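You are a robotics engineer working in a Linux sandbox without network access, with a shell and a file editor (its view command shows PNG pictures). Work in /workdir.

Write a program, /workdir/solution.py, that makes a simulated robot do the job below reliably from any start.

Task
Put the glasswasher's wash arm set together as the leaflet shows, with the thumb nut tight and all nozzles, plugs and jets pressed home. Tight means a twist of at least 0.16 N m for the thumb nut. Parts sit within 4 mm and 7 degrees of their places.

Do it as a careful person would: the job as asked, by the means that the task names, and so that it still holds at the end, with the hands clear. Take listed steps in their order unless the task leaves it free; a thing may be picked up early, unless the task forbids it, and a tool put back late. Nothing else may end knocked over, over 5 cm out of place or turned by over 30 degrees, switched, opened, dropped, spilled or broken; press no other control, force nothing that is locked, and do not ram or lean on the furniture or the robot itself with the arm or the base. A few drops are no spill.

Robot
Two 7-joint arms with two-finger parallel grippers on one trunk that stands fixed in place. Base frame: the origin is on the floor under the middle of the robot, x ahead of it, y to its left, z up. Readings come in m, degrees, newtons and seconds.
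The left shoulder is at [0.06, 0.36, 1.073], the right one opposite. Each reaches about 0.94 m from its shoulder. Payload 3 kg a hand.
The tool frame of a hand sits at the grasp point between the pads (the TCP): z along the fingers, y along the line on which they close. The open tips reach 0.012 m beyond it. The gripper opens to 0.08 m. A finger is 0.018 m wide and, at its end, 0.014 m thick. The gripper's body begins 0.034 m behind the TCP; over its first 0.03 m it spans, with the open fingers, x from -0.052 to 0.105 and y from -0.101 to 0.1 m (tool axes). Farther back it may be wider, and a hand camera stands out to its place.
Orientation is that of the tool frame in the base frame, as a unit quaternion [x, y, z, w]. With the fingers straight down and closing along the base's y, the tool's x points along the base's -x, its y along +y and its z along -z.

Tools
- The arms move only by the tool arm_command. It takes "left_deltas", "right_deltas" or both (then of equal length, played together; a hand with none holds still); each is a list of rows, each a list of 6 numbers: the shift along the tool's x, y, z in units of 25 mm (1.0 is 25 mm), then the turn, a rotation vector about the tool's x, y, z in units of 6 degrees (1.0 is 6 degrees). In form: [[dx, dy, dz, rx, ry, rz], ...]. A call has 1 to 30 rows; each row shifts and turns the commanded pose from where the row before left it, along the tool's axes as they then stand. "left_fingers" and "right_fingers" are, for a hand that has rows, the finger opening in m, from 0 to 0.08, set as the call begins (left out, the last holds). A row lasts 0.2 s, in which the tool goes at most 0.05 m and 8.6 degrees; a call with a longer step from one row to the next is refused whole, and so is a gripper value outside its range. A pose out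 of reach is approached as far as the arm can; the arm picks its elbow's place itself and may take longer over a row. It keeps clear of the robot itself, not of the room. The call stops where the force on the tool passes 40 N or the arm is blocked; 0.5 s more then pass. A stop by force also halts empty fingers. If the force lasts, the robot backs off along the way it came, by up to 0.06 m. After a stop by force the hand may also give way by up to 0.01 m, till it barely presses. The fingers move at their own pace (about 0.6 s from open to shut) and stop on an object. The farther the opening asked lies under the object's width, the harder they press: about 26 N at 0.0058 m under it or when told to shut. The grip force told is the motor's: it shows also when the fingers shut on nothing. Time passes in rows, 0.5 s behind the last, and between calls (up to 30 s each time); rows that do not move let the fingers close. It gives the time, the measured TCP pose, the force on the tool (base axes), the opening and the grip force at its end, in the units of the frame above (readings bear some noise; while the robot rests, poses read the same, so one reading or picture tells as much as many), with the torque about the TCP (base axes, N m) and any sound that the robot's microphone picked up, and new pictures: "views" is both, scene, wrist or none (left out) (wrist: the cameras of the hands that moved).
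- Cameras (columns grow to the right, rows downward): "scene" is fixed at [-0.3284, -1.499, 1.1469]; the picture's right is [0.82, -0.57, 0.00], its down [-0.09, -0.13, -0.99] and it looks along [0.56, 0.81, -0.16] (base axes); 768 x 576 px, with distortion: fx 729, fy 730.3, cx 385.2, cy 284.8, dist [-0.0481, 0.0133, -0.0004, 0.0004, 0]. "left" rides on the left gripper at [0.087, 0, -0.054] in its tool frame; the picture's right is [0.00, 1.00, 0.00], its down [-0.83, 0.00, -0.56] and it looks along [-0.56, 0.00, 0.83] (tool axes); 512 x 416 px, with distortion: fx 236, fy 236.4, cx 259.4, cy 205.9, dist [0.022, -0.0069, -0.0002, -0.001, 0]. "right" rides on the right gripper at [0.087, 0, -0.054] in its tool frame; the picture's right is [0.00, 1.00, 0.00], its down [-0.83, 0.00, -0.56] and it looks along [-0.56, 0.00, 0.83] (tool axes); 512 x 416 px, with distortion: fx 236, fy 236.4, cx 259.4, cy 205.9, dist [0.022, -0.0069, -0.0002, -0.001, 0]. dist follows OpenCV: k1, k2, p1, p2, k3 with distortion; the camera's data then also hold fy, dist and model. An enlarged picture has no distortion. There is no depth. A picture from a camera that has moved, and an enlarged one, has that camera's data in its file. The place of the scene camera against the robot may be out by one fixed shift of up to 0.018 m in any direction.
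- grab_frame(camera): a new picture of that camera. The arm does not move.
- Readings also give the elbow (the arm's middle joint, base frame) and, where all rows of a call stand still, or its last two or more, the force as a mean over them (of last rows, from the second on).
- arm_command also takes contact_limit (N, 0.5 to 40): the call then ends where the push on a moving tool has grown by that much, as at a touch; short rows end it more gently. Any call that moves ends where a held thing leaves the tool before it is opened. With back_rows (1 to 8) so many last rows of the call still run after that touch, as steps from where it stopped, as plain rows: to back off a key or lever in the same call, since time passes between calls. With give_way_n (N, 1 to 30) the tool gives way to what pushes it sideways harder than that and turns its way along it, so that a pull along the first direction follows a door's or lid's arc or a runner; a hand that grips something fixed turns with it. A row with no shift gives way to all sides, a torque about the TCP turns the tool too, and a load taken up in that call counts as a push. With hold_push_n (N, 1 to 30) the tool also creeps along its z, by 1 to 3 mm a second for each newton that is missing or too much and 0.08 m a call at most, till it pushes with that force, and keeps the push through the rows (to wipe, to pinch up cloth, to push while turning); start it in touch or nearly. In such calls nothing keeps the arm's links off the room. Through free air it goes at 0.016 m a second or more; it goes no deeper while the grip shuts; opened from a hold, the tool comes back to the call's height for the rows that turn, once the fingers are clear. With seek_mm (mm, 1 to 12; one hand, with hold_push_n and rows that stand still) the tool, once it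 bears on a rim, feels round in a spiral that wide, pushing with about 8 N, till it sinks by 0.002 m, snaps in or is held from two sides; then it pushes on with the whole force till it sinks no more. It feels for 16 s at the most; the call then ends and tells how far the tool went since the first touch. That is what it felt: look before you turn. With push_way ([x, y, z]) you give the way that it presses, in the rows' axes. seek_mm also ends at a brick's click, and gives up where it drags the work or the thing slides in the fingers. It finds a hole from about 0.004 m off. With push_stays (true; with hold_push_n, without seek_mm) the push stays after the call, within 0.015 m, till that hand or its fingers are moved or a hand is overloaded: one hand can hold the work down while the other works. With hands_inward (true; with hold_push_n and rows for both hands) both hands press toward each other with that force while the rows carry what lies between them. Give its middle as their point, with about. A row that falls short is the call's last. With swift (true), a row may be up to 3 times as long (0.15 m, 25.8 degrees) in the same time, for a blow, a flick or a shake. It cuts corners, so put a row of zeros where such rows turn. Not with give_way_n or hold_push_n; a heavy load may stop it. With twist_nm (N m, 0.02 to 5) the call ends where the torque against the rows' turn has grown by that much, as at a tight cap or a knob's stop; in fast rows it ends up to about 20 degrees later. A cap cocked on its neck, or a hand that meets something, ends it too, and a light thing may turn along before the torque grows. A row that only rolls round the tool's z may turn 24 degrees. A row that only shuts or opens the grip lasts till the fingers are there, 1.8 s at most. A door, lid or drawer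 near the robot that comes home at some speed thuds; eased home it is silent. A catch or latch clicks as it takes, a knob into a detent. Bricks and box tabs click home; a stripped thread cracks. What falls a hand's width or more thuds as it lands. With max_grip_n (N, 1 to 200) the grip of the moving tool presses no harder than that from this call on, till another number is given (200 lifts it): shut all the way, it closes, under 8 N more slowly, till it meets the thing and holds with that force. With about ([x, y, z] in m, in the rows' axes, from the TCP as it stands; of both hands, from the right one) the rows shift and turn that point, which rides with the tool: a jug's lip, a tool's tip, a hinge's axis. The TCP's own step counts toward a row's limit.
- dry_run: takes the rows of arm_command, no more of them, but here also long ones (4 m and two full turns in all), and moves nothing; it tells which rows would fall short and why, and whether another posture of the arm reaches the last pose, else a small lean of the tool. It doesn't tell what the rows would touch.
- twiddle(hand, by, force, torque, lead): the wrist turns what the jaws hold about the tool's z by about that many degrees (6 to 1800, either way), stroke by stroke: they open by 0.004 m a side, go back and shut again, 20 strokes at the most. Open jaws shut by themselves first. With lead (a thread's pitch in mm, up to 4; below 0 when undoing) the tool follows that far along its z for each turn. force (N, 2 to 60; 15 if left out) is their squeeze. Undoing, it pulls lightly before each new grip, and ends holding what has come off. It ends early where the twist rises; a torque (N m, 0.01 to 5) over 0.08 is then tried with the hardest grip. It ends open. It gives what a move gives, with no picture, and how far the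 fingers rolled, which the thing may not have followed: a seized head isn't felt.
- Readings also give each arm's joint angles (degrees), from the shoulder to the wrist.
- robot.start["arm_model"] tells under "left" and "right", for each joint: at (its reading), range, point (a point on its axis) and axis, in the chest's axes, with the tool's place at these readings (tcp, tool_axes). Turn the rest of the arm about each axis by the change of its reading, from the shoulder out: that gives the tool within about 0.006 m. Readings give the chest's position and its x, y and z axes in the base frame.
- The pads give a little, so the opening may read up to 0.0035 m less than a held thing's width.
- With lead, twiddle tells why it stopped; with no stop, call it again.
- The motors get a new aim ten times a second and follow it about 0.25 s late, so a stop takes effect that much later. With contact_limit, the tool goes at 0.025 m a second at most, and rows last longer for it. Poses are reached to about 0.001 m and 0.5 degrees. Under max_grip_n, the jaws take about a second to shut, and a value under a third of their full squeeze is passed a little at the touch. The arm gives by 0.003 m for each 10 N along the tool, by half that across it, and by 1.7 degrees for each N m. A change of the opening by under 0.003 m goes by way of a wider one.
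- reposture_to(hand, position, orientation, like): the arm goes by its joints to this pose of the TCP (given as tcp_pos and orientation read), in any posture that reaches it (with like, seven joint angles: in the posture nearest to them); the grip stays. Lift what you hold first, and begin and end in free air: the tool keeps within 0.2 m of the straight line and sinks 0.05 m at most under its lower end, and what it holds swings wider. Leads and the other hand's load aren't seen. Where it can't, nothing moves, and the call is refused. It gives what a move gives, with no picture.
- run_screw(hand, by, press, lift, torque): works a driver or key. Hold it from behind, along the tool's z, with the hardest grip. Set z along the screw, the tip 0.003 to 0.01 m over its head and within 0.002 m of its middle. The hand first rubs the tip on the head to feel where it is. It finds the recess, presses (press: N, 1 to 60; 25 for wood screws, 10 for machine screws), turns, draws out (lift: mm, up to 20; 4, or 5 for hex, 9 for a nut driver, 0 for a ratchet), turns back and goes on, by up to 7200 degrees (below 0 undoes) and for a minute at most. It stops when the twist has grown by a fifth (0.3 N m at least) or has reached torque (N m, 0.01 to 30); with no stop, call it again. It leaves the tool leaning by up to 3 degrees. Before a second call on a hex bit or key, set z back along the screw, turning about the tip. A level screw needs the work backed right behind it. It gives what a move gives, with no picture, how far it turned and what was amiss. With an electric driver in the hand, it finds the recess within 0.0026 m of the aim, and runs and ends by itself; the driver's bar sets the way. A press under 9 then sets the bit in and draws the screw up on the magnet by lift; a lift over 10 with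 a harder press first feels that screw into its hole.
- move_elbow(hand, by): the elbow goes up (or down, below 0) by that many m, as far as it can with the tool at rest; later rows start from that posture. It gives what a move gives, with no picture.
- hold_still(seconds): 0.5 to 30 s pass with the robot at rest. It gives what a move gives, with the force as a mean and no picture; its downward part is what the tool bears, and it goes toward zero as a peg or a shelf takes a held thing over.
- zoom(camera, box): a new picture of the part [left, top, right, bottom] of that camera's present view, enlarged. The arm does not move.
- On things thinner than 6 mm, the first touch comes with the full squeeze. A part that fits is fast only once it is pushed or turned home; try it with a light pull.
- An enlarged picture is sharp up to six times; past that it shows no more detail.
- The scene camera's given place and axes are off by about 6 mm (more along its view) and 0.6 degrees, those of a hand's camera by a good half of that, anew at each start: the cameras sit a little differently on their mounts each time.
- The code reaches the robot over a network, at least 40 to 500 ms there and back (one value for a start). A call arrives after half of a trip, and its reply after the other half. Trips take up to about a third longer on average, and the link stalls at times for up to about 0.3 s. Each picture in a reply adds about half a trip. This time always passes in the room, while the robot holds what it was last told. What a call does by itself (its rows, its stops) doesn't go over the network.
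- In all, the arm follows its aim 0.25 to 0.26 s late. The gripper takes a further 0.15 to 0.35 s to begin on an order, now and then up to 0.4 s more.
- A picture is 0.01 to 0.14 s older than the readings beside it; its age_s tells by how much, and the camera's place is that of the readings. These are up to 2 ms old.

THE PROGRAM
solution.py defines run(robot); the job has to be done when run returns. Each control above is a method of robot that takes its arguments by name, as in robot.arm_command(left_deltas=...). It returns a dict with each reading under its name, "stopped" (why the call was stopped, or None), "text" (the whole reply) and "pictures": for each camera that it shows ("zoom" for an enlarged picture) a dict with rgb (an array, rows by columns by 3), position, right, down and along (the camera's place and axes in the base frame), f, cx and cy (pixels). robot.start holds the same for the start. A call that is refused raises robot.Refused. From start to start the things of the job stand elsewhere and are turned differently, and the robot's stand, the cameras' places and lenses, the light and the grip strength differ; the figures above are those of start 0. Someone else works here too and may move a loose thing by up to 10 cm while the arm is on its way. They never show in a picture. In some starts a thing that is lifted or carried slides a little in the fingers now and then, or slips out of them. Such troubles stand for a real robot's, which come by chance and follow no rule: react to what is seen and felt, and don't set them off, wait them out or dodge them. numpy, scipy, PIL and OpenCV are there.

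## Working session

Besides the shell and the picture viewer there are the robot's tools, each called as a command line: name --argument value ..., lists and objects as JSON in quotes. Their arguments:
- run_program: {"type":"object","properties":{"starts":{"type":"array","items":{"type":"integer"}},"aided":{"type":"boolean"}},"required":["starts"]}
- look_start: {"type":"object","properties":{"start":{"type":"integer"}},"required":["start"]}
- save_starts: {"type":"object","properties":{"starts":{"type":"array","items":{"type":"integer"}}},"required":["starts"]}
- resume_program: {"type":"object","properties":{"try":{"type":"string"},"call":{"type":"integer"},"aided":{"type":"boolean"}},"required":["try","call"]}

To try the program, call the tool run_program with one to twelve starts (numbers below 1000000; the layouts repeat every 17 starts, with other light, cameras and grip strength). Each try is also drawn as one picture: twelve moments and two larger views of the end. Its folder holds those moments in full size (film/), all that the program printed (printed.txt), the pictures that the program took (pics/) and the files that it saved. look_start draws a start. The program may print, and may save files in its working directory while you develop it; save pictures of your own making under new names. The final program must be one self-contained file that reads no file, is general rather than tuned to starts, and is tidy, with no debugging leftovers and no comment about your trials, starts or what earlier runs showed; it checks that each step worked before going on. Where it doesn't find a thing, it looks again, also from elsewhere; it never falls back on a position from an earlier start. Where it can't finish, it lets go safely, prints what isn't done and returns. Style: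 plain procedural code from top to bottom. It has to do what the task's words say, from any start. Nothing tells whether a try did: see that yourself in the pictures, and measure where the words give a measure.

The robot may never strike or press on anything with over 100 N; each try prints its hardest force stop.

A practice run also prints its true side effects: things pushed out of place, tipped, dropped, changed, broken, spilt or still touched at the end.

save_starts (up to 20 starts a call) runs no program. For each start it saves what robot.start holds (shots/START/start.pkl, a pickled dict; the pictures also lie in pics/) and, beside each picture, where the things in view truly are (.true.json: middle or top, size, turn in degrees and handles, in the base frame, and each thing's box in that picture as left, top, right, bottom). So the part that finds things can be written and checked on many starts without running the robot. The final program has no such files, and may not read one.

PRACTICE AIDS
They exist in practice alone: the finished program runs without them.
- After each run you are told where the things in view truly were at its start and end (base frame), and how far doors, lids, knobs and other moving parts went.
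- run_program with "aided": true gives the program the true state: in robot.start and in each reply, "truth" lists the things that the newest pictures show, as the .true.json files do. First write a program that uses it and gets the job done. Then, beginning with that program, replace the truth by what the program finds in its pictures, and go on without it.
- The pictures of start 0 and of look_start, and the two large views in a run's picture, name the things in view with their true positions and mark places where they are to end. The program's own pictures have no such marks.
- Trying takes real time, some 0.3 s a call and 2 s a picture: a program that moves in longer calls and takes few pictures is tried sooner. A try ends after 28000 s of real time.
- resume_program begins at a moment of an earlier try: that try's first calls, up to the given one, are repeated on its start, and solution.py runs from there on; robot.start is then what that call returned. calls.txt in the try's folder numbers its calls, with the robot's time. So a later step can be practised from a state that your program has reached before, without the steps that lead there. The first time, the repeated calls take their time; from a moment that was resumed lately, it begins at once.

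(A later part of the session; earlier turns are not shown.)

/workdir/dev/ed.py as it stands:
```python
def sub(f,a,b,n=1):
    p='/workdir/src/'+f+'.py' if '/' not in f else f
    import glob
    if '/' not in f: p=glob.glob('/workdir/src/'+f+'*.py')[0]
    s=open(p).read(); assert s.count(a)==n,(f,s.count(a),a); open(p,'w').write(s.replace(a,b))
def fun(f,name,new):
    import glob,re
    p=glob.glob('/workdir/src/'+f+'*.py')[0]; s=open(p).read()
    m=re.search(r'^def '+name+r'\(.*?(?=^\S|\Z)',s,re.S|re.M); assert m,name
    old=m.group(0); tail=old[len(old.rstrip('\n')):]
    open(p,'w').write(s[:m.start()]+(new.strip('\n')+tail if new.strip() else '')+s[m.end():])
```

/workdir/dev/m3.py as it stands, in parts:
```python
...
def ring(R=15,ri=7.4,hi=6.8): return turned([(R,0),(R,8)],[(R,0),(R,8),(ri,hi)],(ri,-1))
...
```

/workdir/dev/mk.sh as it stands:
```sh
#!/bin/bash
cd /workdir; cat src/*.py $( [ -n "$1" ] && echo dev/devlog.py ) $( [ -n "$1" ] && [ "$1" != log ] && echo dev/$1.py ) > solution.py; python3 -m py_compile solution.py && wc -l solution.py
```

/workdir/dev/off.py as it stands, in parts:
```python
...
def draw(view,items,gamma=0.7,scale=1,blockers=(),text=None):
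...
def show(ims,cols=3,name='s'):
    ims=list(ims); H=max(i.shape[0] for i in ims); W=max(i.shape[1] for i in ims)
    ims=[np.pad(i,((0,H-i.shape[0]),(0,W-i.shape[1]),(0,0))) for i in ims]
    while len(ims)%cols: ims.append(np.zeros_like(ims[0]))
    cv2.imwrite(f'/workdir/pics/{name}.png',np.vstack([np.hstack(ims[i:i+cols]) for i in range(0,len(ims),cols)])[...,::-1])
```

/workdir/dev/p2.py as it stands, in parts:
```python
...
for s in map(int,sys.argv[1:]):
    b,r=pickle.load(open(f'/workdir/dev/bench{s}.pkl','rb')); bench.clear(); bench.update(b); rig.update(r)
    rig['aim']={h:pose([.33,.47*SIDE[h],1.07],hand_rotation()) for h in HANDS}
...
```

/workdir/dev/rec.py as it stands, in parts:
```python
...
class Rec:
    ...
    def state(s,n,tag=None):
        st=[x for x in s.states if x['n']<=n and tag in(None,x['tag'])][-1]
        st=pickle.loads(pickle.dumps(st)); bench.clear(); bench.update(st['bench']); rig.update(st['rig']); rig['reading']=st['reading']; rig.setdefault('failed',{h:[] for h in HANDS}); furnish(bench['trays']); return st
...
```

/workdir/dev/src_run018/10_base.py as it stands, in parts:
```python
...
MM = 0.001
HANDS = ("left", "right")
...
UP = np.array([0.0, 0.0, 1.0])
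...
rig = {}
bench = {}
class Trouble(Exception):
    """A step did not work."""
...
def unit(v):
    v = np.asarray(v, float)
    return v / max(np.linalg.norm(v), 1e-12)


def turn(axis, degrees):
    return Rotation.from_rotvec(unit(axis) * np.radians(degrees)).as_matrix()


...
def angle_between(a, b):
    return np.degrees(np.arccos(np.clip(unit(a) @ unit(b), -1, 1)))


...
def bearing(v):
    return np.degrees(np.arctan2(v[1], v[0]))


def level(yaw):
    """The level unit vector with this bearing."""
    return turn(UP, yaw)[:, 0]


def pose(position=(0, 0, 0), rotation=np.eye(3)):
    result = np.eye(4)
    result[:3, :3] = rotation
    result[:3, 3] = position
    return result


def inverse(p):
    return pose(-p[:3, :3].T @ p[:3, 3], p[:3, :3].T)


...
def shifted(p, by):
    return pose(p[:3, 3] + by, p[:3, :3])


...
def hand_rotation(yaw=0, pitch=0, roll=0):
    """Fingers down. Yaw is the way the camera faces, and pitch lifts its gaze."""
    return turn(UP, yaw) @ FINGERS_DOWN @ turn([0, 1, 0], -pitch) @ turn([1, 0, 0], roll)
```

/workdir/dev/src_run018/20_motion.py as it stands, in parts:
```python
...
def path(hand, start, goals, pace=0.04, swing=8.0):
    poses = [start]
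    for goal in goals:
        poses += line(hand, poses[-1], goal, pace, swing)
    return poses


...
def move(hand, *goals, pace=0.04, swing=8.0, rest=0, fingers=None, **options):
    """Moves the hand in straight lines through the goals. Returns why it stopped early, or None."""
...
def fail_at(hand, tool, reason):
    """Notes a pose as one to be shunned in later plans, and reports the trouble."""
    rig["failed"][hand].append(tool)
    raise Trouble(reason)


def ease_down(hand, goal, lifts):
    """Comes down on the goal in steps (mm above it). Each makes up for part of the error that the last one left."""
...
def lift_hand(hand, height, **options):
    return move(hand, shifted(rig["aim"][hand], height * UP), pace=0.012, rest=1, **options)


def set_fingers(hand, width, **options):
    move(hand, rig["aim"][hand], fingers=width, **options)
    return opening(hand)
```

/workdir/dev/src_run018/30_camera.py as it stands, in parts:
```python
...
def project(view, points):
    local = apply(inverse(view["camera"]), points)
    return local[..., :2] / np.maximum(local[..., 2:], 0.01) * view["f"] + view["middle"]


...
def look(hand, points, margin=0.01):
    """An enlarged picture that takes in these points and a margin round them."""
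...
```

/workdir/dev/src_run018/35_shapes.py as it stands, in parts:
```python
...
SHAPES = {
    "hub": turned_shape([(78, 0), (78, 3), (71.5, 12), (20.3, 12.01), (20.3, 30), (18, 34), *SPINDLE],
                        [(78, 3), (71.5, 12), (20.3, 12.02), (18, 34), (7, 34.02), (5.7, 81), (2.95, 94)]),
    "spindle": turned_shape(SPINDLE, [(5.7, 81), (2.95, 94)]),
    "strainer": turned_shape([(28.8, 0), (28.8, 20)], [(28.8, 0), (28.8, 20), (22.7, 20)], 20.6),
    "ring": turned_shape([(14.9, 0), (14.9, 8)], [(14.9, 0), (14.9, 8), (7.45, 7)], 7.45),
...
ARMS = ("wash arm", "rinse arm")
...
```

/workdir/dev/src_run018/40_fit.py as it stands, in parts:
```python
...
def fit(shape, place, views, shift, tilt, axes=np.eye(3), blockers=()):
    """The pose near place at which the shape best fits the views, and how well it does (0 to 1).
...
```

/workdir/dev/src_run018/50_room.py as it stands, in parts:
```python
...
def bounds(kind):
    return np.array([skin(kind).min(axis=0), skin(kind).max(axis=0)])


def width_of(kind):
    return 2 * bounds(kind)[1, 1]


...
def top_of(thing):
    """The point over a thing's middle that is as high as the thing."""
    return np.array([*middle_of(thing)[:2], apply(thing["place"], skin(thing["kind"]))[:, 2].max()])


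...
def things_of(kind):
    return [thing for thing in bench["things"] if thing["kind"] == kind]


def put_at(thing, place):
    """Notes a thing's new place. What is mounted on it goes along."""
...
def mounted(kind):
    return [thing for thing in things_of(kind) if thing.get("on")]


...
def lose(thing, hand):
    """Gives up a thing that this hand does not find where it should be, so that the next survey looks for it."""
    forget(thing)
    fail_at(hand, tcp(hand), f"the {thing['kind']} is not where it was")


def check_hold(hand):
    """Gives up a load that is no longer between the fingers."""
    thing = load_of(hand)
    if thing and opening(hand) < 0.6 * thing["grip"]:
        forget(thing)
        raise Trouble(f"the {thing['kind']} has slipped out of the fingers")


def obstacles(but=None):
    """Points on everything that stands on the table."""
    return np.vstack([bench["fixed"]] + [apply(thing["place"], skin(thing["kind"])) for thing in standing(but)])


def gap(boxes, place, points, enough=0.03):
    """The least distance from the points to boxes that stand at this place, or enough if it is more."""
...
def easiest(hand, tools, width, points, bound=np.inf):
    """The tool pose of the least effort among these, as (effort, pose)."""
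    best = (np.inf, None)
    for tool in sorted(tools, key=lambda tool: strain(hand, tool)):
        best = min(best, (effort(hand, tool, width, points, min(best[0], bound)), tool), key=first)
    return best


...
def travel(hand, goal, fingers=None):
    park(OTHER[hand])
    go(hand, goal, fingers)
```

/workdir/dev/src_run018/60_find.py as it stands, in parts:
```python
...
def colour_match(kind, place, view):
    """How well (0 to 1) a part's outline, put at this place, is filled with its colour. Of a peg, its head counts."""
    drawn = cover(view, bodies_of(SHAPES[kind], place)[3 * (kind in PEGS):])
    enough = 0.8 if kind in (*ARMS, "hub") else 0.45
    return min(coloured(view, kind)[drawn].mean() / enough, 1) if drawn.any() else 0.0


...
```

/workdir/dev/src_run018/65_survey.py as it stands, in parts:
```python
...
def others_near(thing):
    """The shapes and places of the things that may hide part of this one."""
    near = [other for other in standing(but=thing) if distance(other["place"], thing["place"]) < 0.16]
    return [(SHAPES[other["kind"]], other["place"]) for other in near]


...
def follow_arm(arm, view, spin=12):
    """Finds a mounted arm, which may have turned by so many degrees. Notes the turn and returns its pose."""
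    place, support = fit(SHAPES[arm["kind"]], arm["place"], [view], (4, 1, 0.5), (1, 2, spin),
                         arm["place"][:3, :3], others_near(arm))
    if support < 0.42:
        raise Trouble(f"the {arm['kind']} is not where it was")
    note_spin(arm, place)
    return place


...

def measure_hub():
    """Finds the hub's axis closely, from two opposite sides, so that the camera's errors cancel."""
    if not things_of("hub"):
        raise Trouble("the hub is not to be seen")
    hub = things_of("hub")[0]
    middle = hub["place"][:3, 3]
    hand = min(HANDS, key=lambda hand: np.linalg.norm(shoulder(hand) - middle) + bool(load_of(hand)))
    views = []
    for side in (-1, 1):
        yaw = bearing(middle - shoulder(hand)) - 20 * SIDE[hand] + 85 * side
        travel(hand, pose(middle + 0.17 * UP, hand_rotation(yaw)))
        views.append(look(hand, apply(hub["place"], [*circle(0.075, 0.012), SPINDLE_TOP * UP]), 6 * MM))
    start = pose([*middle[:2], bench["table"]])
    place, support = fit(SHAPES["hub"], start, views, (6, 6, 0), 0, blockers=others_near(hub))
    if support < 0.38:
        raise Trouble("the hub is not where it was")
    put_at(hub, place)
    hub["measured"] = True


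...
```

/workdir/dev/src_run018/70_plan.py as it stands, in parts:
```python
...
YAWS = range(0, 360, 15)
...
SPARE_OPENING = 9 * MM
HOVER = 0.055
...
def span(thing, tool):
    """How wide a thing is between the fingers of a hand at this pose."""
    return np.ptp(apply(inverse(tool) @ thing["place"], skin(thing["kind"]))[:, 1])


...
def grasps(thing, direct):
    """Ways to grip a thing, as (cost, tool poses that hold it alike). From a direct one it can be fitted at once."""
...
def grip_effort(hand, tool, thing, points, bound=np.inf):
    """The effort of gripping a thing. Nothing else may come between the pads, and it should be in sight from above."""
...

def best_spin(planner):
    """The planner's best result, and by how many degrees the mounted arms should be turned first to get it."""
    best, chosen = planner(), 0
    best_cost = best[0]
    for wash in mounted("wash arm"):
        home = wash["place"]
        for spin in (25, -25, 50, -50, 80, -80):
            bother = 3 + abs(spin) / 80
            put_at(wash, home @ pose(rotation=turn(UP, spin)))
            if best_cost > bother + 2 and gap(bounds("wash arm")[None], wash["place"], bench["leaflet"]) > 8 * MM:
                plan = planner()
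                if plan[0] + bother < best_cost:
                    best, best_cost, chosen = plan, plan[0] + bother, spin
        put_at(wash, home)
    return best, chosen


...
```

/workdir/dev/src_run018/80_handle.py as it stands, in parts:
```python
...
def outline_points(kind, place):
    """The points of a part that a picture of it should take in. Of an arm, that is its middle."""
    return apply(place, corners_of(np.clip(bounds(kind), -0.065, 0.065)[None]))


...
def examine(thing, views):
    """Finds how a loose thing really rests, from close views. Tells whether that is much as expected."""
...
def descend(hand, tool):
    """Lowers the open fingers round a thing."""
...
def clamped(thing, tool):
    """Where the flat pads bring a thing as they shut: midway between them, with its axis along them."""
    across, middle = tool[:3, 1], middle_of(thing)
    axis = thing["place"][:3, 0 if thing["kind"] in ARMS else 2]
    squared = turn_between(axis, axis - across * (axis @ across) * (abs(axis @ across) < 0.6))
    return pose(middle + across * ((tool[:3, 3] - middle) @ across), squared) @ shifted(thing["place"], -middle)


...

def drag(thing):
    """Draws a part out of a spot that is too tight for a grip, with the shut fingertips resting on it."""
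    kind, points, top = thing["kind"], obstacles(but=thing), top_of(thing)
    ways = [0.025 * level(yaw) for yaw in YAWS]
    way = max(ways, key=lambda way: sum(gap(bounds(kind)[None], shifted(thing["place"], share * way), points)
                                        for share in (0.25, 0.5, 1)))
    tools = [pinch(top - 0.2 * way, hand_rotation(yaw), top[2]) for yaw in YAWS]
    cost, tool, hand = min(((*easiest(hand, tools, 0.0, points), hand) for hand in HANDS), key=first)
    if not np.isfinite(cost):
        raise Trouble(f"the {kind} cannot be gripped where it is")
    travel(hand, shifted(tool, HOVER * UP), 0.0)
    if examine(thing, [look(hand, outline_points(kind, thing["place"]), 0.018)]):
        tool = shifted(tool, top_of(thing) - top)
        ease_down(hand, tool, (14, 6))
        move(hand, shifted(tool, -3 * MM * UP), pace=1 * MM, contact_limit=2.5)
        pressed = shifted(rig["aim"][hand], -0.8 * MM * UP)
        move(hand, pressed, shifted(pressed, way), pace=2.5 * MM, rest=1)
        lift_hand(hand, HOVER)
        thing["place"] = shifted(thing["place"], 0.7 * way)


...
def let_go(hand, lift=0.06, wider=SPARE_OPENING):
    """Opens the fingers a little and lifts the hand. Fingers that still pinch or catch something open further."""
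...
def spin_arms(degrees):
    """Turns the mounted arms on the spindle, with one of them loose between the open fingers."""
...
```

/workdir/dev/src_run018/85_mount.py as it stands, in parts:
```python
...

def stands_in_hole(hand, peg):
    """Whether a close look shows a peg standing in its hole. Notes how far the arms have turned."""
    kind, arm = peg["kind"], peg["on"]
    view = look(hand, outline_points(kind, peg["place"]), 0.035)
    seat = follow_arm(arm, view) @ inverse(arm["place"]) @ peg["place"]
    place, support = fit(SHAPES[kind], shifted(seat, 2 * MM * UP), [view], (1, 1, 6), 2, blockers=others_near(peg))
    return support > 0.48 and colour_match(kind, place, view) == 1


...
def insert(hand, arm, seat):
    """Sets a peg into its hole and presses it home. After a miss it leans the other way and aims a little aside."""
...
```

View /workdir/pics/s.png

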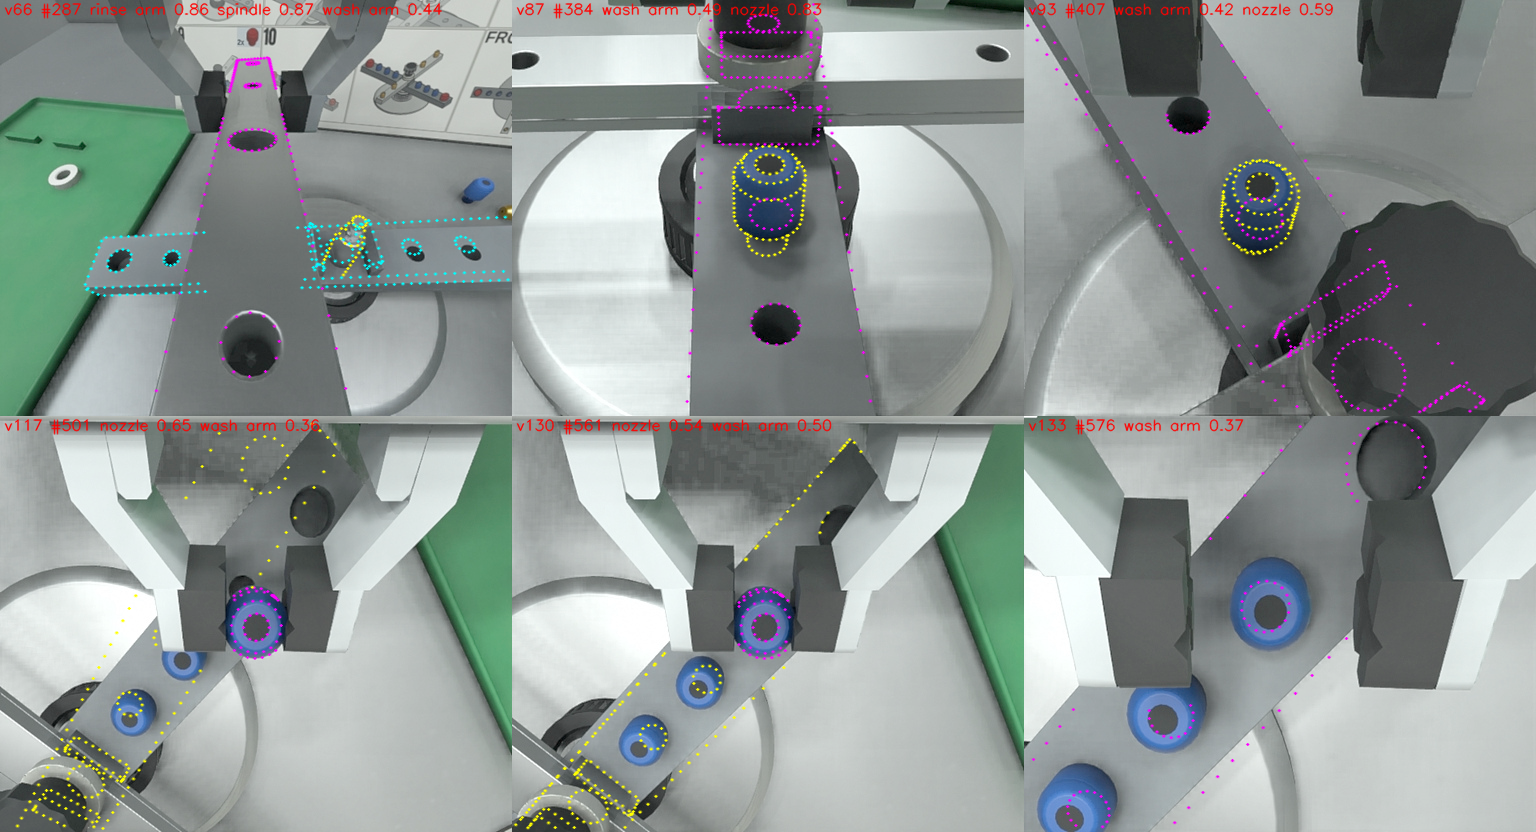

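```bash
cd /workdir; cat dev/ed.py; cat > dev/a.py <<'E'
import sys; sys.path.insert(0,'/workdir/dev')
from ed import *
sub('65','if support < 0.42:\n        raise Trouble(f"the {arm','if support < 0.5:\n        raise Trouble(f"the {arm')

fun('80','take','''def close_on(hand, thing, tool):
    """Shuts the fingers on a thing and notes how it then sits between them."""
    kind = thing["kind"]
    grip = set_fingers(hand, 0)
    view = look(hand, outline_points(kind, thing["place"]), 6 * MM)
    spreads = ((0.7, 1, 0.7), (10, 0.7, 1.5)) if kind in ARMS else ((1.5, 0.8, 0.4), 2)
    axes = turn(UP, bearing(view["tool"][:3, 1]) - 90)
    place, support = fit(SHAPES[kind], clamped(thing, view["tool"]), [view], *spreads, axes, others_near(thing))
    widest = span(thing, tool) + (5 if kind in ARMS else 1.5) * MM
    if not 0.7 * min(span(thing, tool), width_of(kind)) < grip < widest:
        let_go(hand)
        thing.update(doubtful=True, inspected=False)
        fail_at(hand, tool, f"the fingers did not get hold of the {kind}")
    thing.update({"held": hand, "grip": grip, "in hand": inverse(view["tool"]) @ place, "support": support})
    thing["askew"] = thing.get("askew") or (kind in ARMS and abs(grip - width_of(kind)) > 1.8 * MM)


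def take(hand, thing, tool):
    """Looks at a thing from above the planned grip, and takes it up if it rests as expected."""
    kind, was = thing["kind"], thing["place"]
    travel(hand, shifted(tool, HOVER * UP), span(thing, tool) + SPARE_OPENING)
    views = [look(hand, outline_points(kind, was), 0.018)]
    if not examine(thing, views):
        return
    planned = shifted(tool, (thing["place"] - was)[:3, 3])
    options = [option for _, tools in grasps(thing, False) for option in tools]
    tool = min(options, key=lambda option: np.linalg.norm((option - planned)[:3] * [1, 1, 1, 20]))
    if np.isinf(grip_effort(hand, tool, thing, obstacles(but=thing))) and thing.get("looks", 0) < 3:
        thing["looks"] = thing.get("looks", 0) + 1
        return
    descend(hand, tool)
    if kind in ARMS:
        examine(thing, views + [look(hand, outline_points(kind, thing["place"]))])
    close_on(hand, thing, tool)
    lift_hand(hand, 0.035 if thing["place"][2, 3] < bench["table"] + 0.03 else 0.07)
    check_hold(hand)
''')

fun('80','drag','''def drag(hand, thing, tool, way):
    """Draws a part out of a spot that is too tight for a grip, with the shut fingertips resting on it."""
    top = top_of(thing)
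    travel(hand, shifted(tool, HOVER * UP), 0.0)
    if examine(thing, [look(hand, outline_points(thing["kind"], thing["place"]), 0.018)]):
        tool = shifted(tool, top_of(thing) - top)
        ease_down(hand, tool, (14, 6))
        move(hand, shifted(tool, -4 * MM * UP), pace=1 * MM, contact_limit=2.5)
        pressed = shifted(rig["aim"][hand], -0.8 * MM * UP)
        move(hand, pressed, shifted(pressed, way), pace=2.5 * MM, rest=1)
        lift_hand(hand, HOVER)
        rig["failed"][hand].append(tool)
        thing["place"] = shifted(thing["place"], 0.6 * way)
''')
sub('70','def best_spin(planner):','''def best_drag(thing):
    """The easiest way to draw a part into the open, as (cost, hand, tool pose, shift).

    The lowest edge of the shut fingertips comes down on the part, best a little behind its top.
    """
    points, top, box = obstacles(but=thing), top_of(thing), bounds(thing["kind"])[None]
    way = max((0.025 * level(yaw) for yaw in YAWS),
              key=lambda way: sum(gap(box, shifted(thing["place"], share * way), points) for share in (0.25, 0.5, 1)))
    best = (np.inf, None, None, way)
    for cost, behind in ((0, 3 * MM), (1, 1 * MM), (5, -3 * MM), (7, -6 * MM)):
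        for pitch, hand in itertools.product((0, 20, -20) if behind > 0 else (0,), HANDS):
            edge = np.array([-7 * np.sign(pitch), 0, 11.5]) * MM
            rotations = [hand_rotation(yaw, pitch) for yaw in YAWS]
            tools = [pose(top - behind * unit(way) - rotation @ edge, rotation) for rotation in rotations]
            more, tool = easiest(hand, tools, 0.0, points, best[0] - cost)
            best = min(best, (cost + more, hand, tool, way), key=first)
    return best


def best_spin(planner):''')
sub('85','''    drag(thing)
''','''    (cost, hand, tool, way), spin = best_spin(lambda: best_drag(thing))
    if not np.isfinite(cost):
        raise Trouble(f"the {thing['kind']} cannot be gripped where it is")
    return spin_arms(spin) if spin else drag(hand, thing, tool, way)
''')
E
python3 dev/a.py; python3 - <<'E'
import sys; sys.path.insert(0,'/workdir/dev')
import numpy as np
exec(open('/workdir/src/10_base.py').read())
for p in (20,-20): print(p, hand_rotation(0,p)@np.array([-7*np.sign(p),0,11.5]), hand_rotation(0,p)@np.array([7*np.sign(p),0,11.5]))
E
```

```text
def sub(f,a,b,n=1):
    p='/workdir/src/'+f+'.py' if '/' not in f else f
    import glob
    if '/' not in f: p=glob.glob('/workdir/src/'+f+'*.py')[0]
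    s=open(p).read(); assert s.count(a)==n,(f,s.count(a),a); open(p,'w').write(s.replace(a,b))
def fun(f,name,new):
    import glob,re
    p=glob.glob('/workdir/src/'+f+'*.py')[0]; s=open(p).read()
    m=re.search(r'^def '+name+r'\(.*?(?=^\S|\Z)',s,re.S|re.M); assert m,name
    old=m.group(0); tail=old[len(old.rstrip('\n')):]
    open(p,'w').write(s[:m.start()]+(new.strip('\n')+tail if new.strip() else '')+s[m.end():])
20 [10.51107999  0.         -8.41232414] [ -2.6446167    0.         -13.20060614]
-20 [-10.51107999   0.          -8.41232414] [  2.6446167    0.         -13.20060614]
```

```bash
cd /workdir; cat > dev/a.py <<'E'
import sys; sys.path.insert(0,'/workdir/dev')
from ed import *
sub('70','[-7 * np.sign(pitch), 0, 11.5]','[7 * np.sign(pitch), 0, 11.5]')
fun('85','stands_in_hole','''def askew_poses(kind, seat):
    """The poses in which a peg may be left at a hole without being in it: on its rim, or cocked toward any side."""
    (stem_radius, stem), (head_radius, _) = SHAPES[kind]["profile"][2:4]
    cocked = np.degrees(np.arctan2(stem, stem_radius + head_radius))
    poses = [shifted(seat, stem * UP)]
    for yaw in range(0, 360, 45):
        heel = -stem_radius * level(yaw)
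        poses.append(seat @ pose(stem * UP + heel, turn(level(yaw + 90), cocked)) @ pose(-heel))
    return poses


def examine_peg(hand, peg):
    """Takes a close look at a peg that was left at its hole. Returns its pose, and whether it stands in the hole."""
    kind, arm, blockers = peg["kind"], peg["on"], others_near(peg)
    view = look(hand, outline_points(kind, peg["place"]), 0.035)
    seat = follow_arm(arm, view) @ inverse(arm["place"]) @ peg["place"]
    place, support = fit(SHAPES[kind], shifted(seat, 2 * MM * UP), [view], (1, 1, 4), 2, blockers=blockers)
    fits = [(support + 0.08, place, True)]
    for start in askew_poses(kind, seat) if support < 0.75 else ():
        place, support = fit(SHAPES[kind], start, [view], (3, 3, 1.5), (9, 9, 0), blockers=blockers)
        fits.append((support, place, False))
    support, place, in_hole = max(fits, key=first)
    if support < 0.5 or colour_match(kind, place, view) < 1:
        lose(peg, hand)
    return place, in_hole
''')
E
python3 dev/a.py; dev/mk.sh log; cat > dev/a.py <<'E'
from rec import *
import glob
for d in sorted(glob.glob('/workdir/runs/018_start*')):
    R=Rec('018',d.split('start')[1])
    for f in R.fits:
        if f['who']=='stands_in_hole':
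            v=R.view(f['ids'][0]); kind=f['kind']; seat=shifted(f['start'],-2*MM*UP); bl=[(SHAPES[k],p) for k,p in f['blockers']]
            R.state(f['n'])
            p,s=fit(SHAPES[kind],f['start'],[v],(1,1,4),2,blockers=bl)
            fs=[fit(SHAPES[kind],st,[v],(3,3,1.5),(9,9,0),blockers=bl) for st in askew_poses(kind,seat)]
            q,t=max(fs,key=second)
            print(d[-2:],f['ids'],kind,f"in {s:.2f} dz {(p-seat)[2,3]*1000:.1f} c{colour_match(kind,p,v):.2f} | askew {t:.2f} lean {angle_between(q[:3,2],UP):.0f} d{np.round((q-seat)[:3,3]*1000,1)} c{colour_match(kind,q,v):.2f}")
E
cd dev; python3 a.py
```

```text
2499 solution.py
52 [61] nozzle in 0.75 dz 2.7 c1.00 | askew 0.61 lean 6 d[-1.3  2.8  9.1] c1.00
52 [79] nozzle in 0.86 dz 2.0 c1.00 | askew 0.51 lean 37 d[ 2.2 -1.6  7.5] c1.00
54 [109] jet in 0.86 dz 3.1 c1.00 | askew 0.79 lean 6 d[-0.3  1.7  8.3] c1.00
54 [123] jet in 0.13 dz 2.2 c0.00 | askew 0.35 lean 40 d[-1.5 -0.5  6.6] c0.00
55 [117] plug in 0.54 dz -0.1 c1.00 | askew 0.49 lean 32 d[-3.5  0.7  6. ] c1.00
55 [124] plug in 0.56 dz 1.3 c1.00 | askew 0.50 lean 21 d[ 3.8 -5.8  5.1] c1.00
55 [131] plug in 0.43 dz 0.2 c1.00 | askew 0.56 lean 22 d[ 4.9 -1.7  6.4] c1.00
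55 [138] plug in 0.37 dz 1.8 c1.00 | askew 0.47 lean 21 d[ 1.8 -3.2  7. ] c1.00
55 [145] plug in 0.47 dz 3.6 c1.00 | askew 0.58 lean 24 d[ 5.6 -3.5  6.6] c1.00
55 [156] plug in 0.45 dz 0.4 c1.00 | askew 0.55 lean 20 d[-2.6 -0.3  6.8] c1.00
56 [88] nozzle in 0.77 dz 3.2 c1.00 | askew 0.63 lean 10 d[-0.3 -0.9  9.5] c1.00
56 [143] jet in 0.82 dz 2.3 c1.00 | askew 0.76 lean 5 d[-0.6 -2.3  8. ] c1.00
62 [83] nozzle in 0.83 dz 0.3 c1.00 | askew 0.45 lean 30 d[ 2.3 -2.1  7.4] c1.00
67 [78] nozzle in 0.83 dz 2.4 c1.00 | askew 0.57 lean 38 d[-1.4  2.6  6.6] c1.00
67 [114] plug in 0.73 dz 1.8 c1.00 | askew 0.58 lean 18 d[-3.1 -1.2  6.6] c1.00
67 [141] jet in 0.87 dz 2.5 c1.00 | askew 0.76 lean 5 d[-0.6  2.7  8. ] c1.00
```

```bash
cd /workdir/dev; cat > a.py <<'E'
from rec import *
R=Rec('018','55'); P=[]
for f in R.fits:
    if f['who']=='stands_in_hole':
        v=R.view(f['ids'][0]); kind=f['kind']; seat=shifted(f['start'],-2*MM*UP); bl=[(SHAPES[k],p) for k,p in f['blockers']]
        R.state(f['n'])
        fs=[fit(SHAPES[kind],st,[v],(3,3,1.5),(9,9,0),blockers=bl) for st in askew_poses(kind,seat)]
        q,t=max(fs,key=second)
        c=project(v,seat[:3,3]+0.015*UP); im=draw(v,[(SHAPES[kind],q)],scale=1,text='')
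        x,y=np.clip(c.astype(int)-90,0,[512-180,416-180]); P.append(cv2.resize(np.ascontiguousarray(im[y:y+180,x:x+180]),None,fx=2,fy=2))
show(P,3)
E
python3 a.py
```

```text
(no output)
```

View /workdir/pics/s.png

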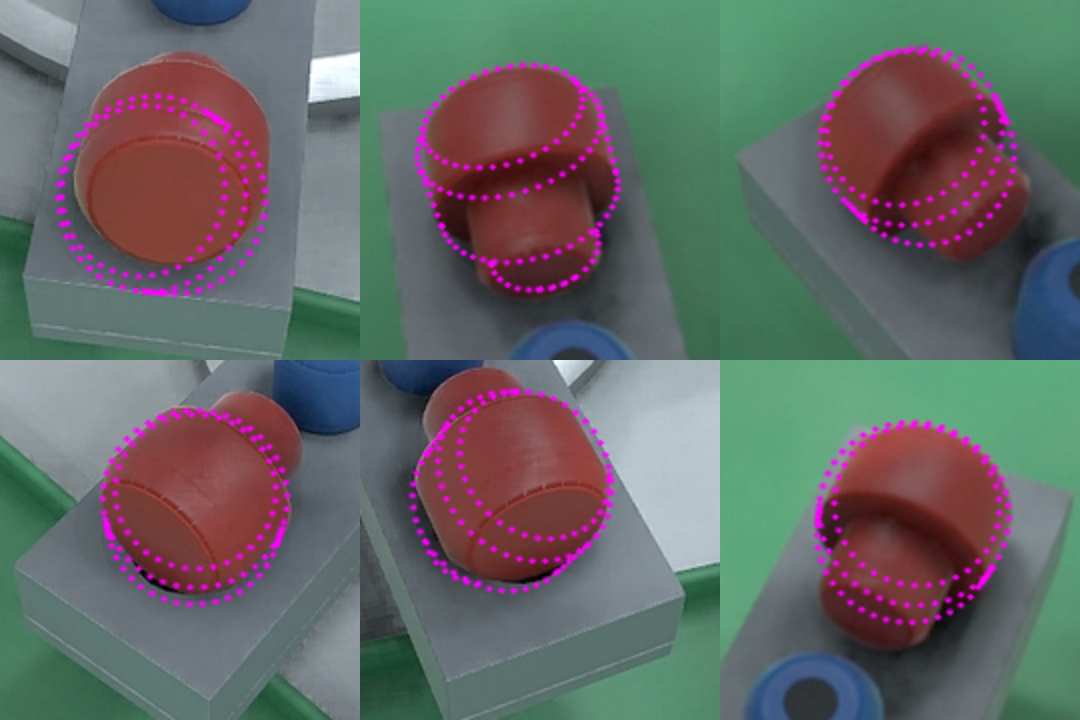

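```bash
cd /workdir; cat > dev/a.py <<'E'
import sys; sys.path.insert(0,'/workdir/dev')
from ed import *
fun('85','askew_poses','''def askew_poses(kind, seat):
    """The poses in which a peg may be left at a hole: on its rim, cocked in it, or lying with its head in it."""
    (stem_radius, stem), (head_radius, _) = SHAPES[kind]["profile"][2:4]
    cocked = np.degrees(np.arctan2(stem, stem_radius + head_radius))
    poses = [shifted(seat, stem * UP)]
    for yaw in range(0, 360, 30):
        heel = -stem_radius * level(yaw)
        poses.append(seat @ pose(stem * UP + heel, turn(level(yaw + 90), cocked)) @ pose(-heel))
        poses.append(seat @ pose((stem + head_radius) * UP, turn(level(yaw + 90), 75)) @ pose(-(stem + 6 * MM) * UP))
    return poses
''')
E
python3 dev/a.py; dev/mk.sh log; cd dev; cat > a.py <<'E'
from rec import *
import glob,time
P=[]
for d in sorted(glob.glob('/workdir/runs/018_start*')):
    R=Rec('018',d.split('start')[1])
    for f in R.fits:
        if f['who']=='stands_in_hole':
            v=R.view(f['ids'][0]); kind=f['kind']; seat=shifted(f['start'],-2*MM*UP); bl=[(SHAPES[k],p) for k,p in f['blockers']]
            R.state(f['n']); t0=time.time()
            p,s=fit(SHAPES[kind],f['start'],[v],(1,1,4),2,blockers=bl)
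            fs=[fit(SHAPES[kind],st,[v],(4,4,2),(10,10,12),blockers=bl) for st in askew_poses(kind,seat)]
            q,t=max(fs,key=second)
            print(d[-2:],f['ids'],kind,f"in {s:.2f} | askew {t:.2f} lean {angle_between(q[:3,2],UP):.0f} d{np.round((q-seat)[:3,3]*1000,1)} c{colour_match(kind,q,v):.2f} {time.time()-t0:.1f}s")
            if d[-2:]=='55':
                c=project(v,seat[:3,3]+0.015*UP); im=draw(v,[(SHAPES[kind],q)],scale=1,text='')
                x,y=np.clip(c.astype(int)-90,0,[512-180,416-180]); P.append(cv2.resize(np.ascontiguousarray(im[y:y+180,x:x+180]),None,fx=1.4,fy=1.4))
show(P,6)
E
python3 a.py
```

```text
2500 solution.py
52 [61] nozzle in 0.75 | askew 0.64 lean 5 d[-1.3  2.9  8.8] c1.00 2.3s
52 [79] nozzle in 0.86 | askew 0.61 lean 28 d[ 4.8 -4.4  7.6] c1.00 2.4s
54 [109] jet in 0.86 | askew 0.79 lean 6 d[-0.3  1.6  8. ] c1.00 2.3s
54 [123] jet in 0.13 | askew 0.44 lean 42 d[-4.6 -0.5  6.3] c0.00 2.2s
55 [117] plug in 0.54 | askew 0.79 lean 77 d[  1.2 -11.5  15.3] c1.00 2.7s
55 [124] plug in 0.56 | askew 0.74 lean 85 d[  2.5 -15.2  16.1] c1.00 2.7s
55 [131] plug in 0.43 | askew 0.78 lean 91 d[  3.1 -15.7  16.4] c1.00 2.6s
55 [138] plug in 0.37 | askew 0.81 lean 89 d[  2.7 -17.6  17.2] c1.00 2.7s
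55 [145] plug in 0.47 | askew 0.84 lean 89 d[  2.2 -17.5  17.4] c1.00 2.8s
55 [156] plug in 0.45 | askew 0.81 lean 91 d[  1.9 -15.9  16.8] c1.00 2.7s
56 [88] nozzle in 0.77 | askew 0.63 lean 10 d[-0.4 -0.8  9.3] c1.00 2.5s
56 [143] jet in 0.82 | askew 0.78 lean 5 d[-0.6 -2.2  7.5] c1.00 2.2s
62 [83] nozzle in 0.83 | askew 0.54 lean 6 d[-0.1  4.   8.1] c1.00 2.3s
67 [78] nozzle in 0.83 | askew 0.62 lean 10 d[-0.   1.6  9.2] c1.00 2.4s
67 [114] plug in 0.73 | askew 0.58 lean 21 d[-3.5 -1.7  7. ] c1.00 2.8s
67 [141] jet in 0.87 | askew 0.79 lean 4 d[-0.6  2.6  7.7] c1.00 2.4s
```

View /workdir/pics/s.png

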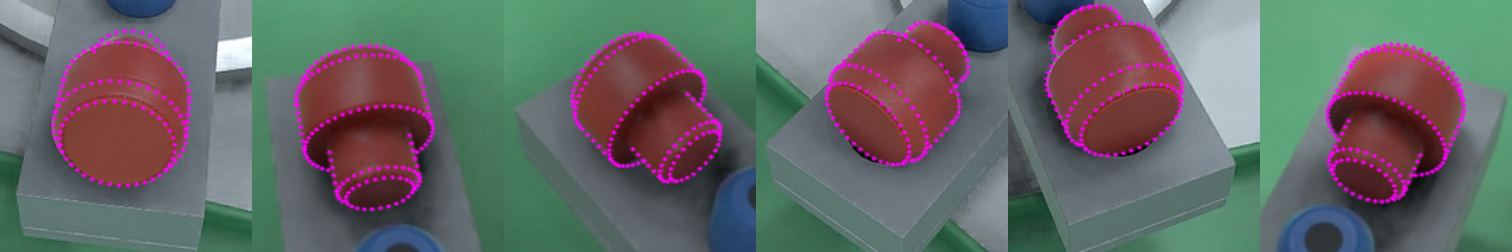

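```bash
cd /workdir; cat dev/prs.py | head -30; cd dev; cat > a.py <<'E'
from rec import *
import glob,time
for d in sorted(glob.glob('/workdir/runs/018_start*')):
    R=Rec('018',d.split('start')[1])
    for f in R.fits:
        if f['who']=='measure_hub':
            R.state(f['n'])
            if len(mounted('nut'))==1:
                put_at(things_of('hub')[0],f['place']); ring=mounted('ring')[-1]; out=[]
                for i in f['ids']:
                    v=R.view(i); p,s=fit(SHAPES['ring'],ring['place'],[v],1.5,2,blockers=others_near(ring)); out.append(f"v{i} {s:.2f}")
                print(d[-2:],f['n'],out)
E
python3 a.py
```

```text
import re,glob,sys,numpy as np
rows=[]
for run in sys.argv[1:]:
  for f in sorted(glob.glob(f'/workdir/runs/{run}_*/log.txt')):
    L=[l.strip() for l in open(f)]
    for n,s in enumerate(L):
        if s.startswith('> press_in') and L[n-1].startswith('< peg_over_hole'):
            foot=[round(float(x)*1000,1) for x in re.search(r'\[([^\[]*)\]\)',L[n-1])[1].split(',')]
            back=L[n-10:n]; p0=[l for l in back if 'hold_push_n=4' in l]
            if not p0: continue
            P=lambda l:np.array(eval(re.search(r' p(\[.*?\])',l)[1])); F=lambda l:np.array(eval(re.search(r' F(\[.*?\])',l)[1]))
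            fits=[l for l in back if 'look_with_load' in l]; kind=fits[-1].split()[2]; s0=max(float(re.search(r's=(\S+)',l)[1]) for l in fits)
            o=f"{f.split('/')[-2][-2:]} {n} {kind[:3]} g{re.search(r' g(\d+)',p0[-1])[1]} {foot} s{s0}"; k=n+1; snap=None
            while L[k].startswith('#'):
                N=re.search(r'hold_push_n=(\d+)',L[k])[1]
                if N!='2': o+=f" |{N}: dz{(P(L[k])-P(p0[-1]))[2]:.1f} lat{np.linalg.norm(F(L[k])[:2]):.0f}"
                if 'snap' in L[k]: snap=N
                k+=1
            if not snap:
                k0=k
                while not L[k].startswith('< peg_over_hole'): k+=1
                ss=[re.search(r's=(\S+)',l)[1] for l in L[k0:k] if 'look_with_load' in l]
                o+=' -> '+str([round(float(x)*1000,1) for x in re.search(r'\[([^\[]*)\]\)',L[k])[1].split(',')])+' s'+'/'.join(ss)+' '+L[k+1][10:15]
            rows.append((snap,kind,foot,o))
for sn in ('12','17','2'):
    R=[r for r in rows if r[0]==sn]; print('snap at',sn,len(R))
    if sn=='12': print('  shallow:',sorted([(r[2][2],r[1][:3]) for r in R if r[2][2]>-2.3]))
    else:
        for r in R: print('  ',r[3].replace(', ',','))
print('no snap')
52 200 ['v50 0.82', 'v51 0.86']
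52 558 ['v129 0.80', 'v130 0.91']
52 672 ['v156 0.83', 'v157 0.88']
52 837 ['v193 0.90', 'v194 0.87']
53 186 ['v50 0.86', 'v51 0.92']
54 224 ['v55 0.81', 'v56 0.87']
54 551 ['v128 0.87', 'v129 0.94']
54 578 ['v134 0.85', 'v135 0.93']
54 605 ['v140 0.85', 'v141 0.94']
54 632 ['v146 0.83', 'v147 0.93']
55 225 ['v53 0.87', 'v54 0.85']
55 310 ['v74 0.88', 'v75 0.77']
55 528 ['v122 0.83', 'v123 0.80']
55 565 ['v129 0.88', 'v130 0.83']
55 595 ['v136 0.87', 'v137 0.80']
55 626 ['v143 0.82', 'v144 0.84']
55 679 ['v154 0.87', 'v155 0.81']
56 211 ['v50 0.86', 'v51 0.88']
59 201 ['v53 0.79', 'v54 0.90']
62 200 ['v50 0.71', 'v51 0.78']
62 530 ['v125 0.35', 'v126 0.61']
64 383 ['v94 0.85', 'v95 0.90']
64 639 ['v152 0.85', 'v153 0.86']
65 186 ['v50 0.80', 'v51 0.91']
67 264 ['v62 0.89', 'v63 0.86']
```

```bash
cd /workdir/dev; cat > a.py <<'E'
from rec import *
R=Rec('018','62'); P=[]
for f in R.fits:
    if f['who']=='measure_hub' and f['n']>150:
        R.state(f['n']); put_at(things_of('hub')[0],f['place']); ring=mounted('ring')[-1]
        for i in f['ids']:
            v=R.view(i); p,s=fit(SHAPES['ring'],ring['place'],[v],1.5,2,blockers=others_near(ring))
            c=project(v,ring['place'][:3,3]); im=draw(v,[(SHAPES['ring'],p)],scale=1,text='')
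            x,y=np.clip(c.astype(int)-60,0,[512-120,416-120]); P.append(cv2.resize(np.ascontiguousarray(im[y:y+120,x:x+120]),None,fx=3,fy=3))
show(P,4)
E
python3 a.py
```

```text
(no output)
```

View /workdir/pics/s.png

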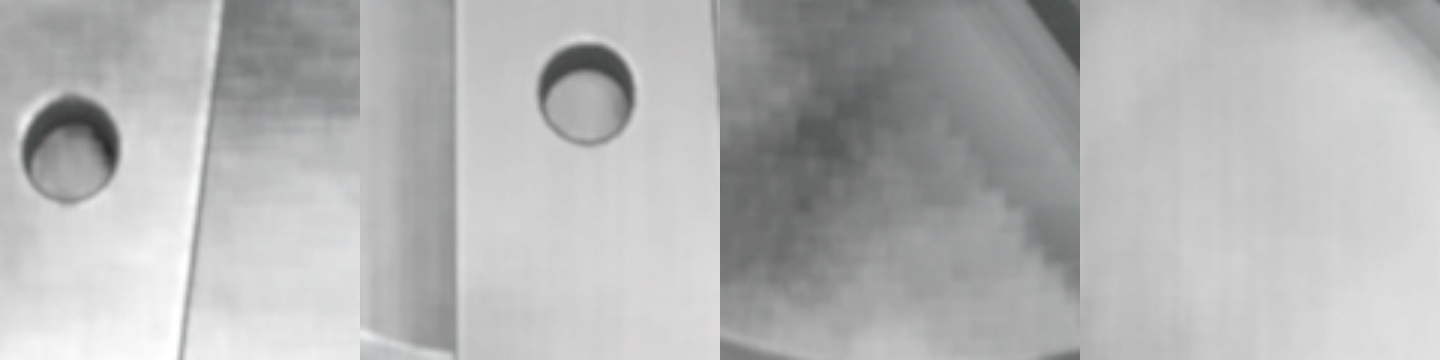

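```bash
cd /workdir/dev; sed -i 's/c=project(v,ring\[.place.\]\[:3,3\]);/c=np.array([512,416])-project(v,ring["place"][:3,3]);/' a.py; python3 a.py
```

```text
(no output)
```

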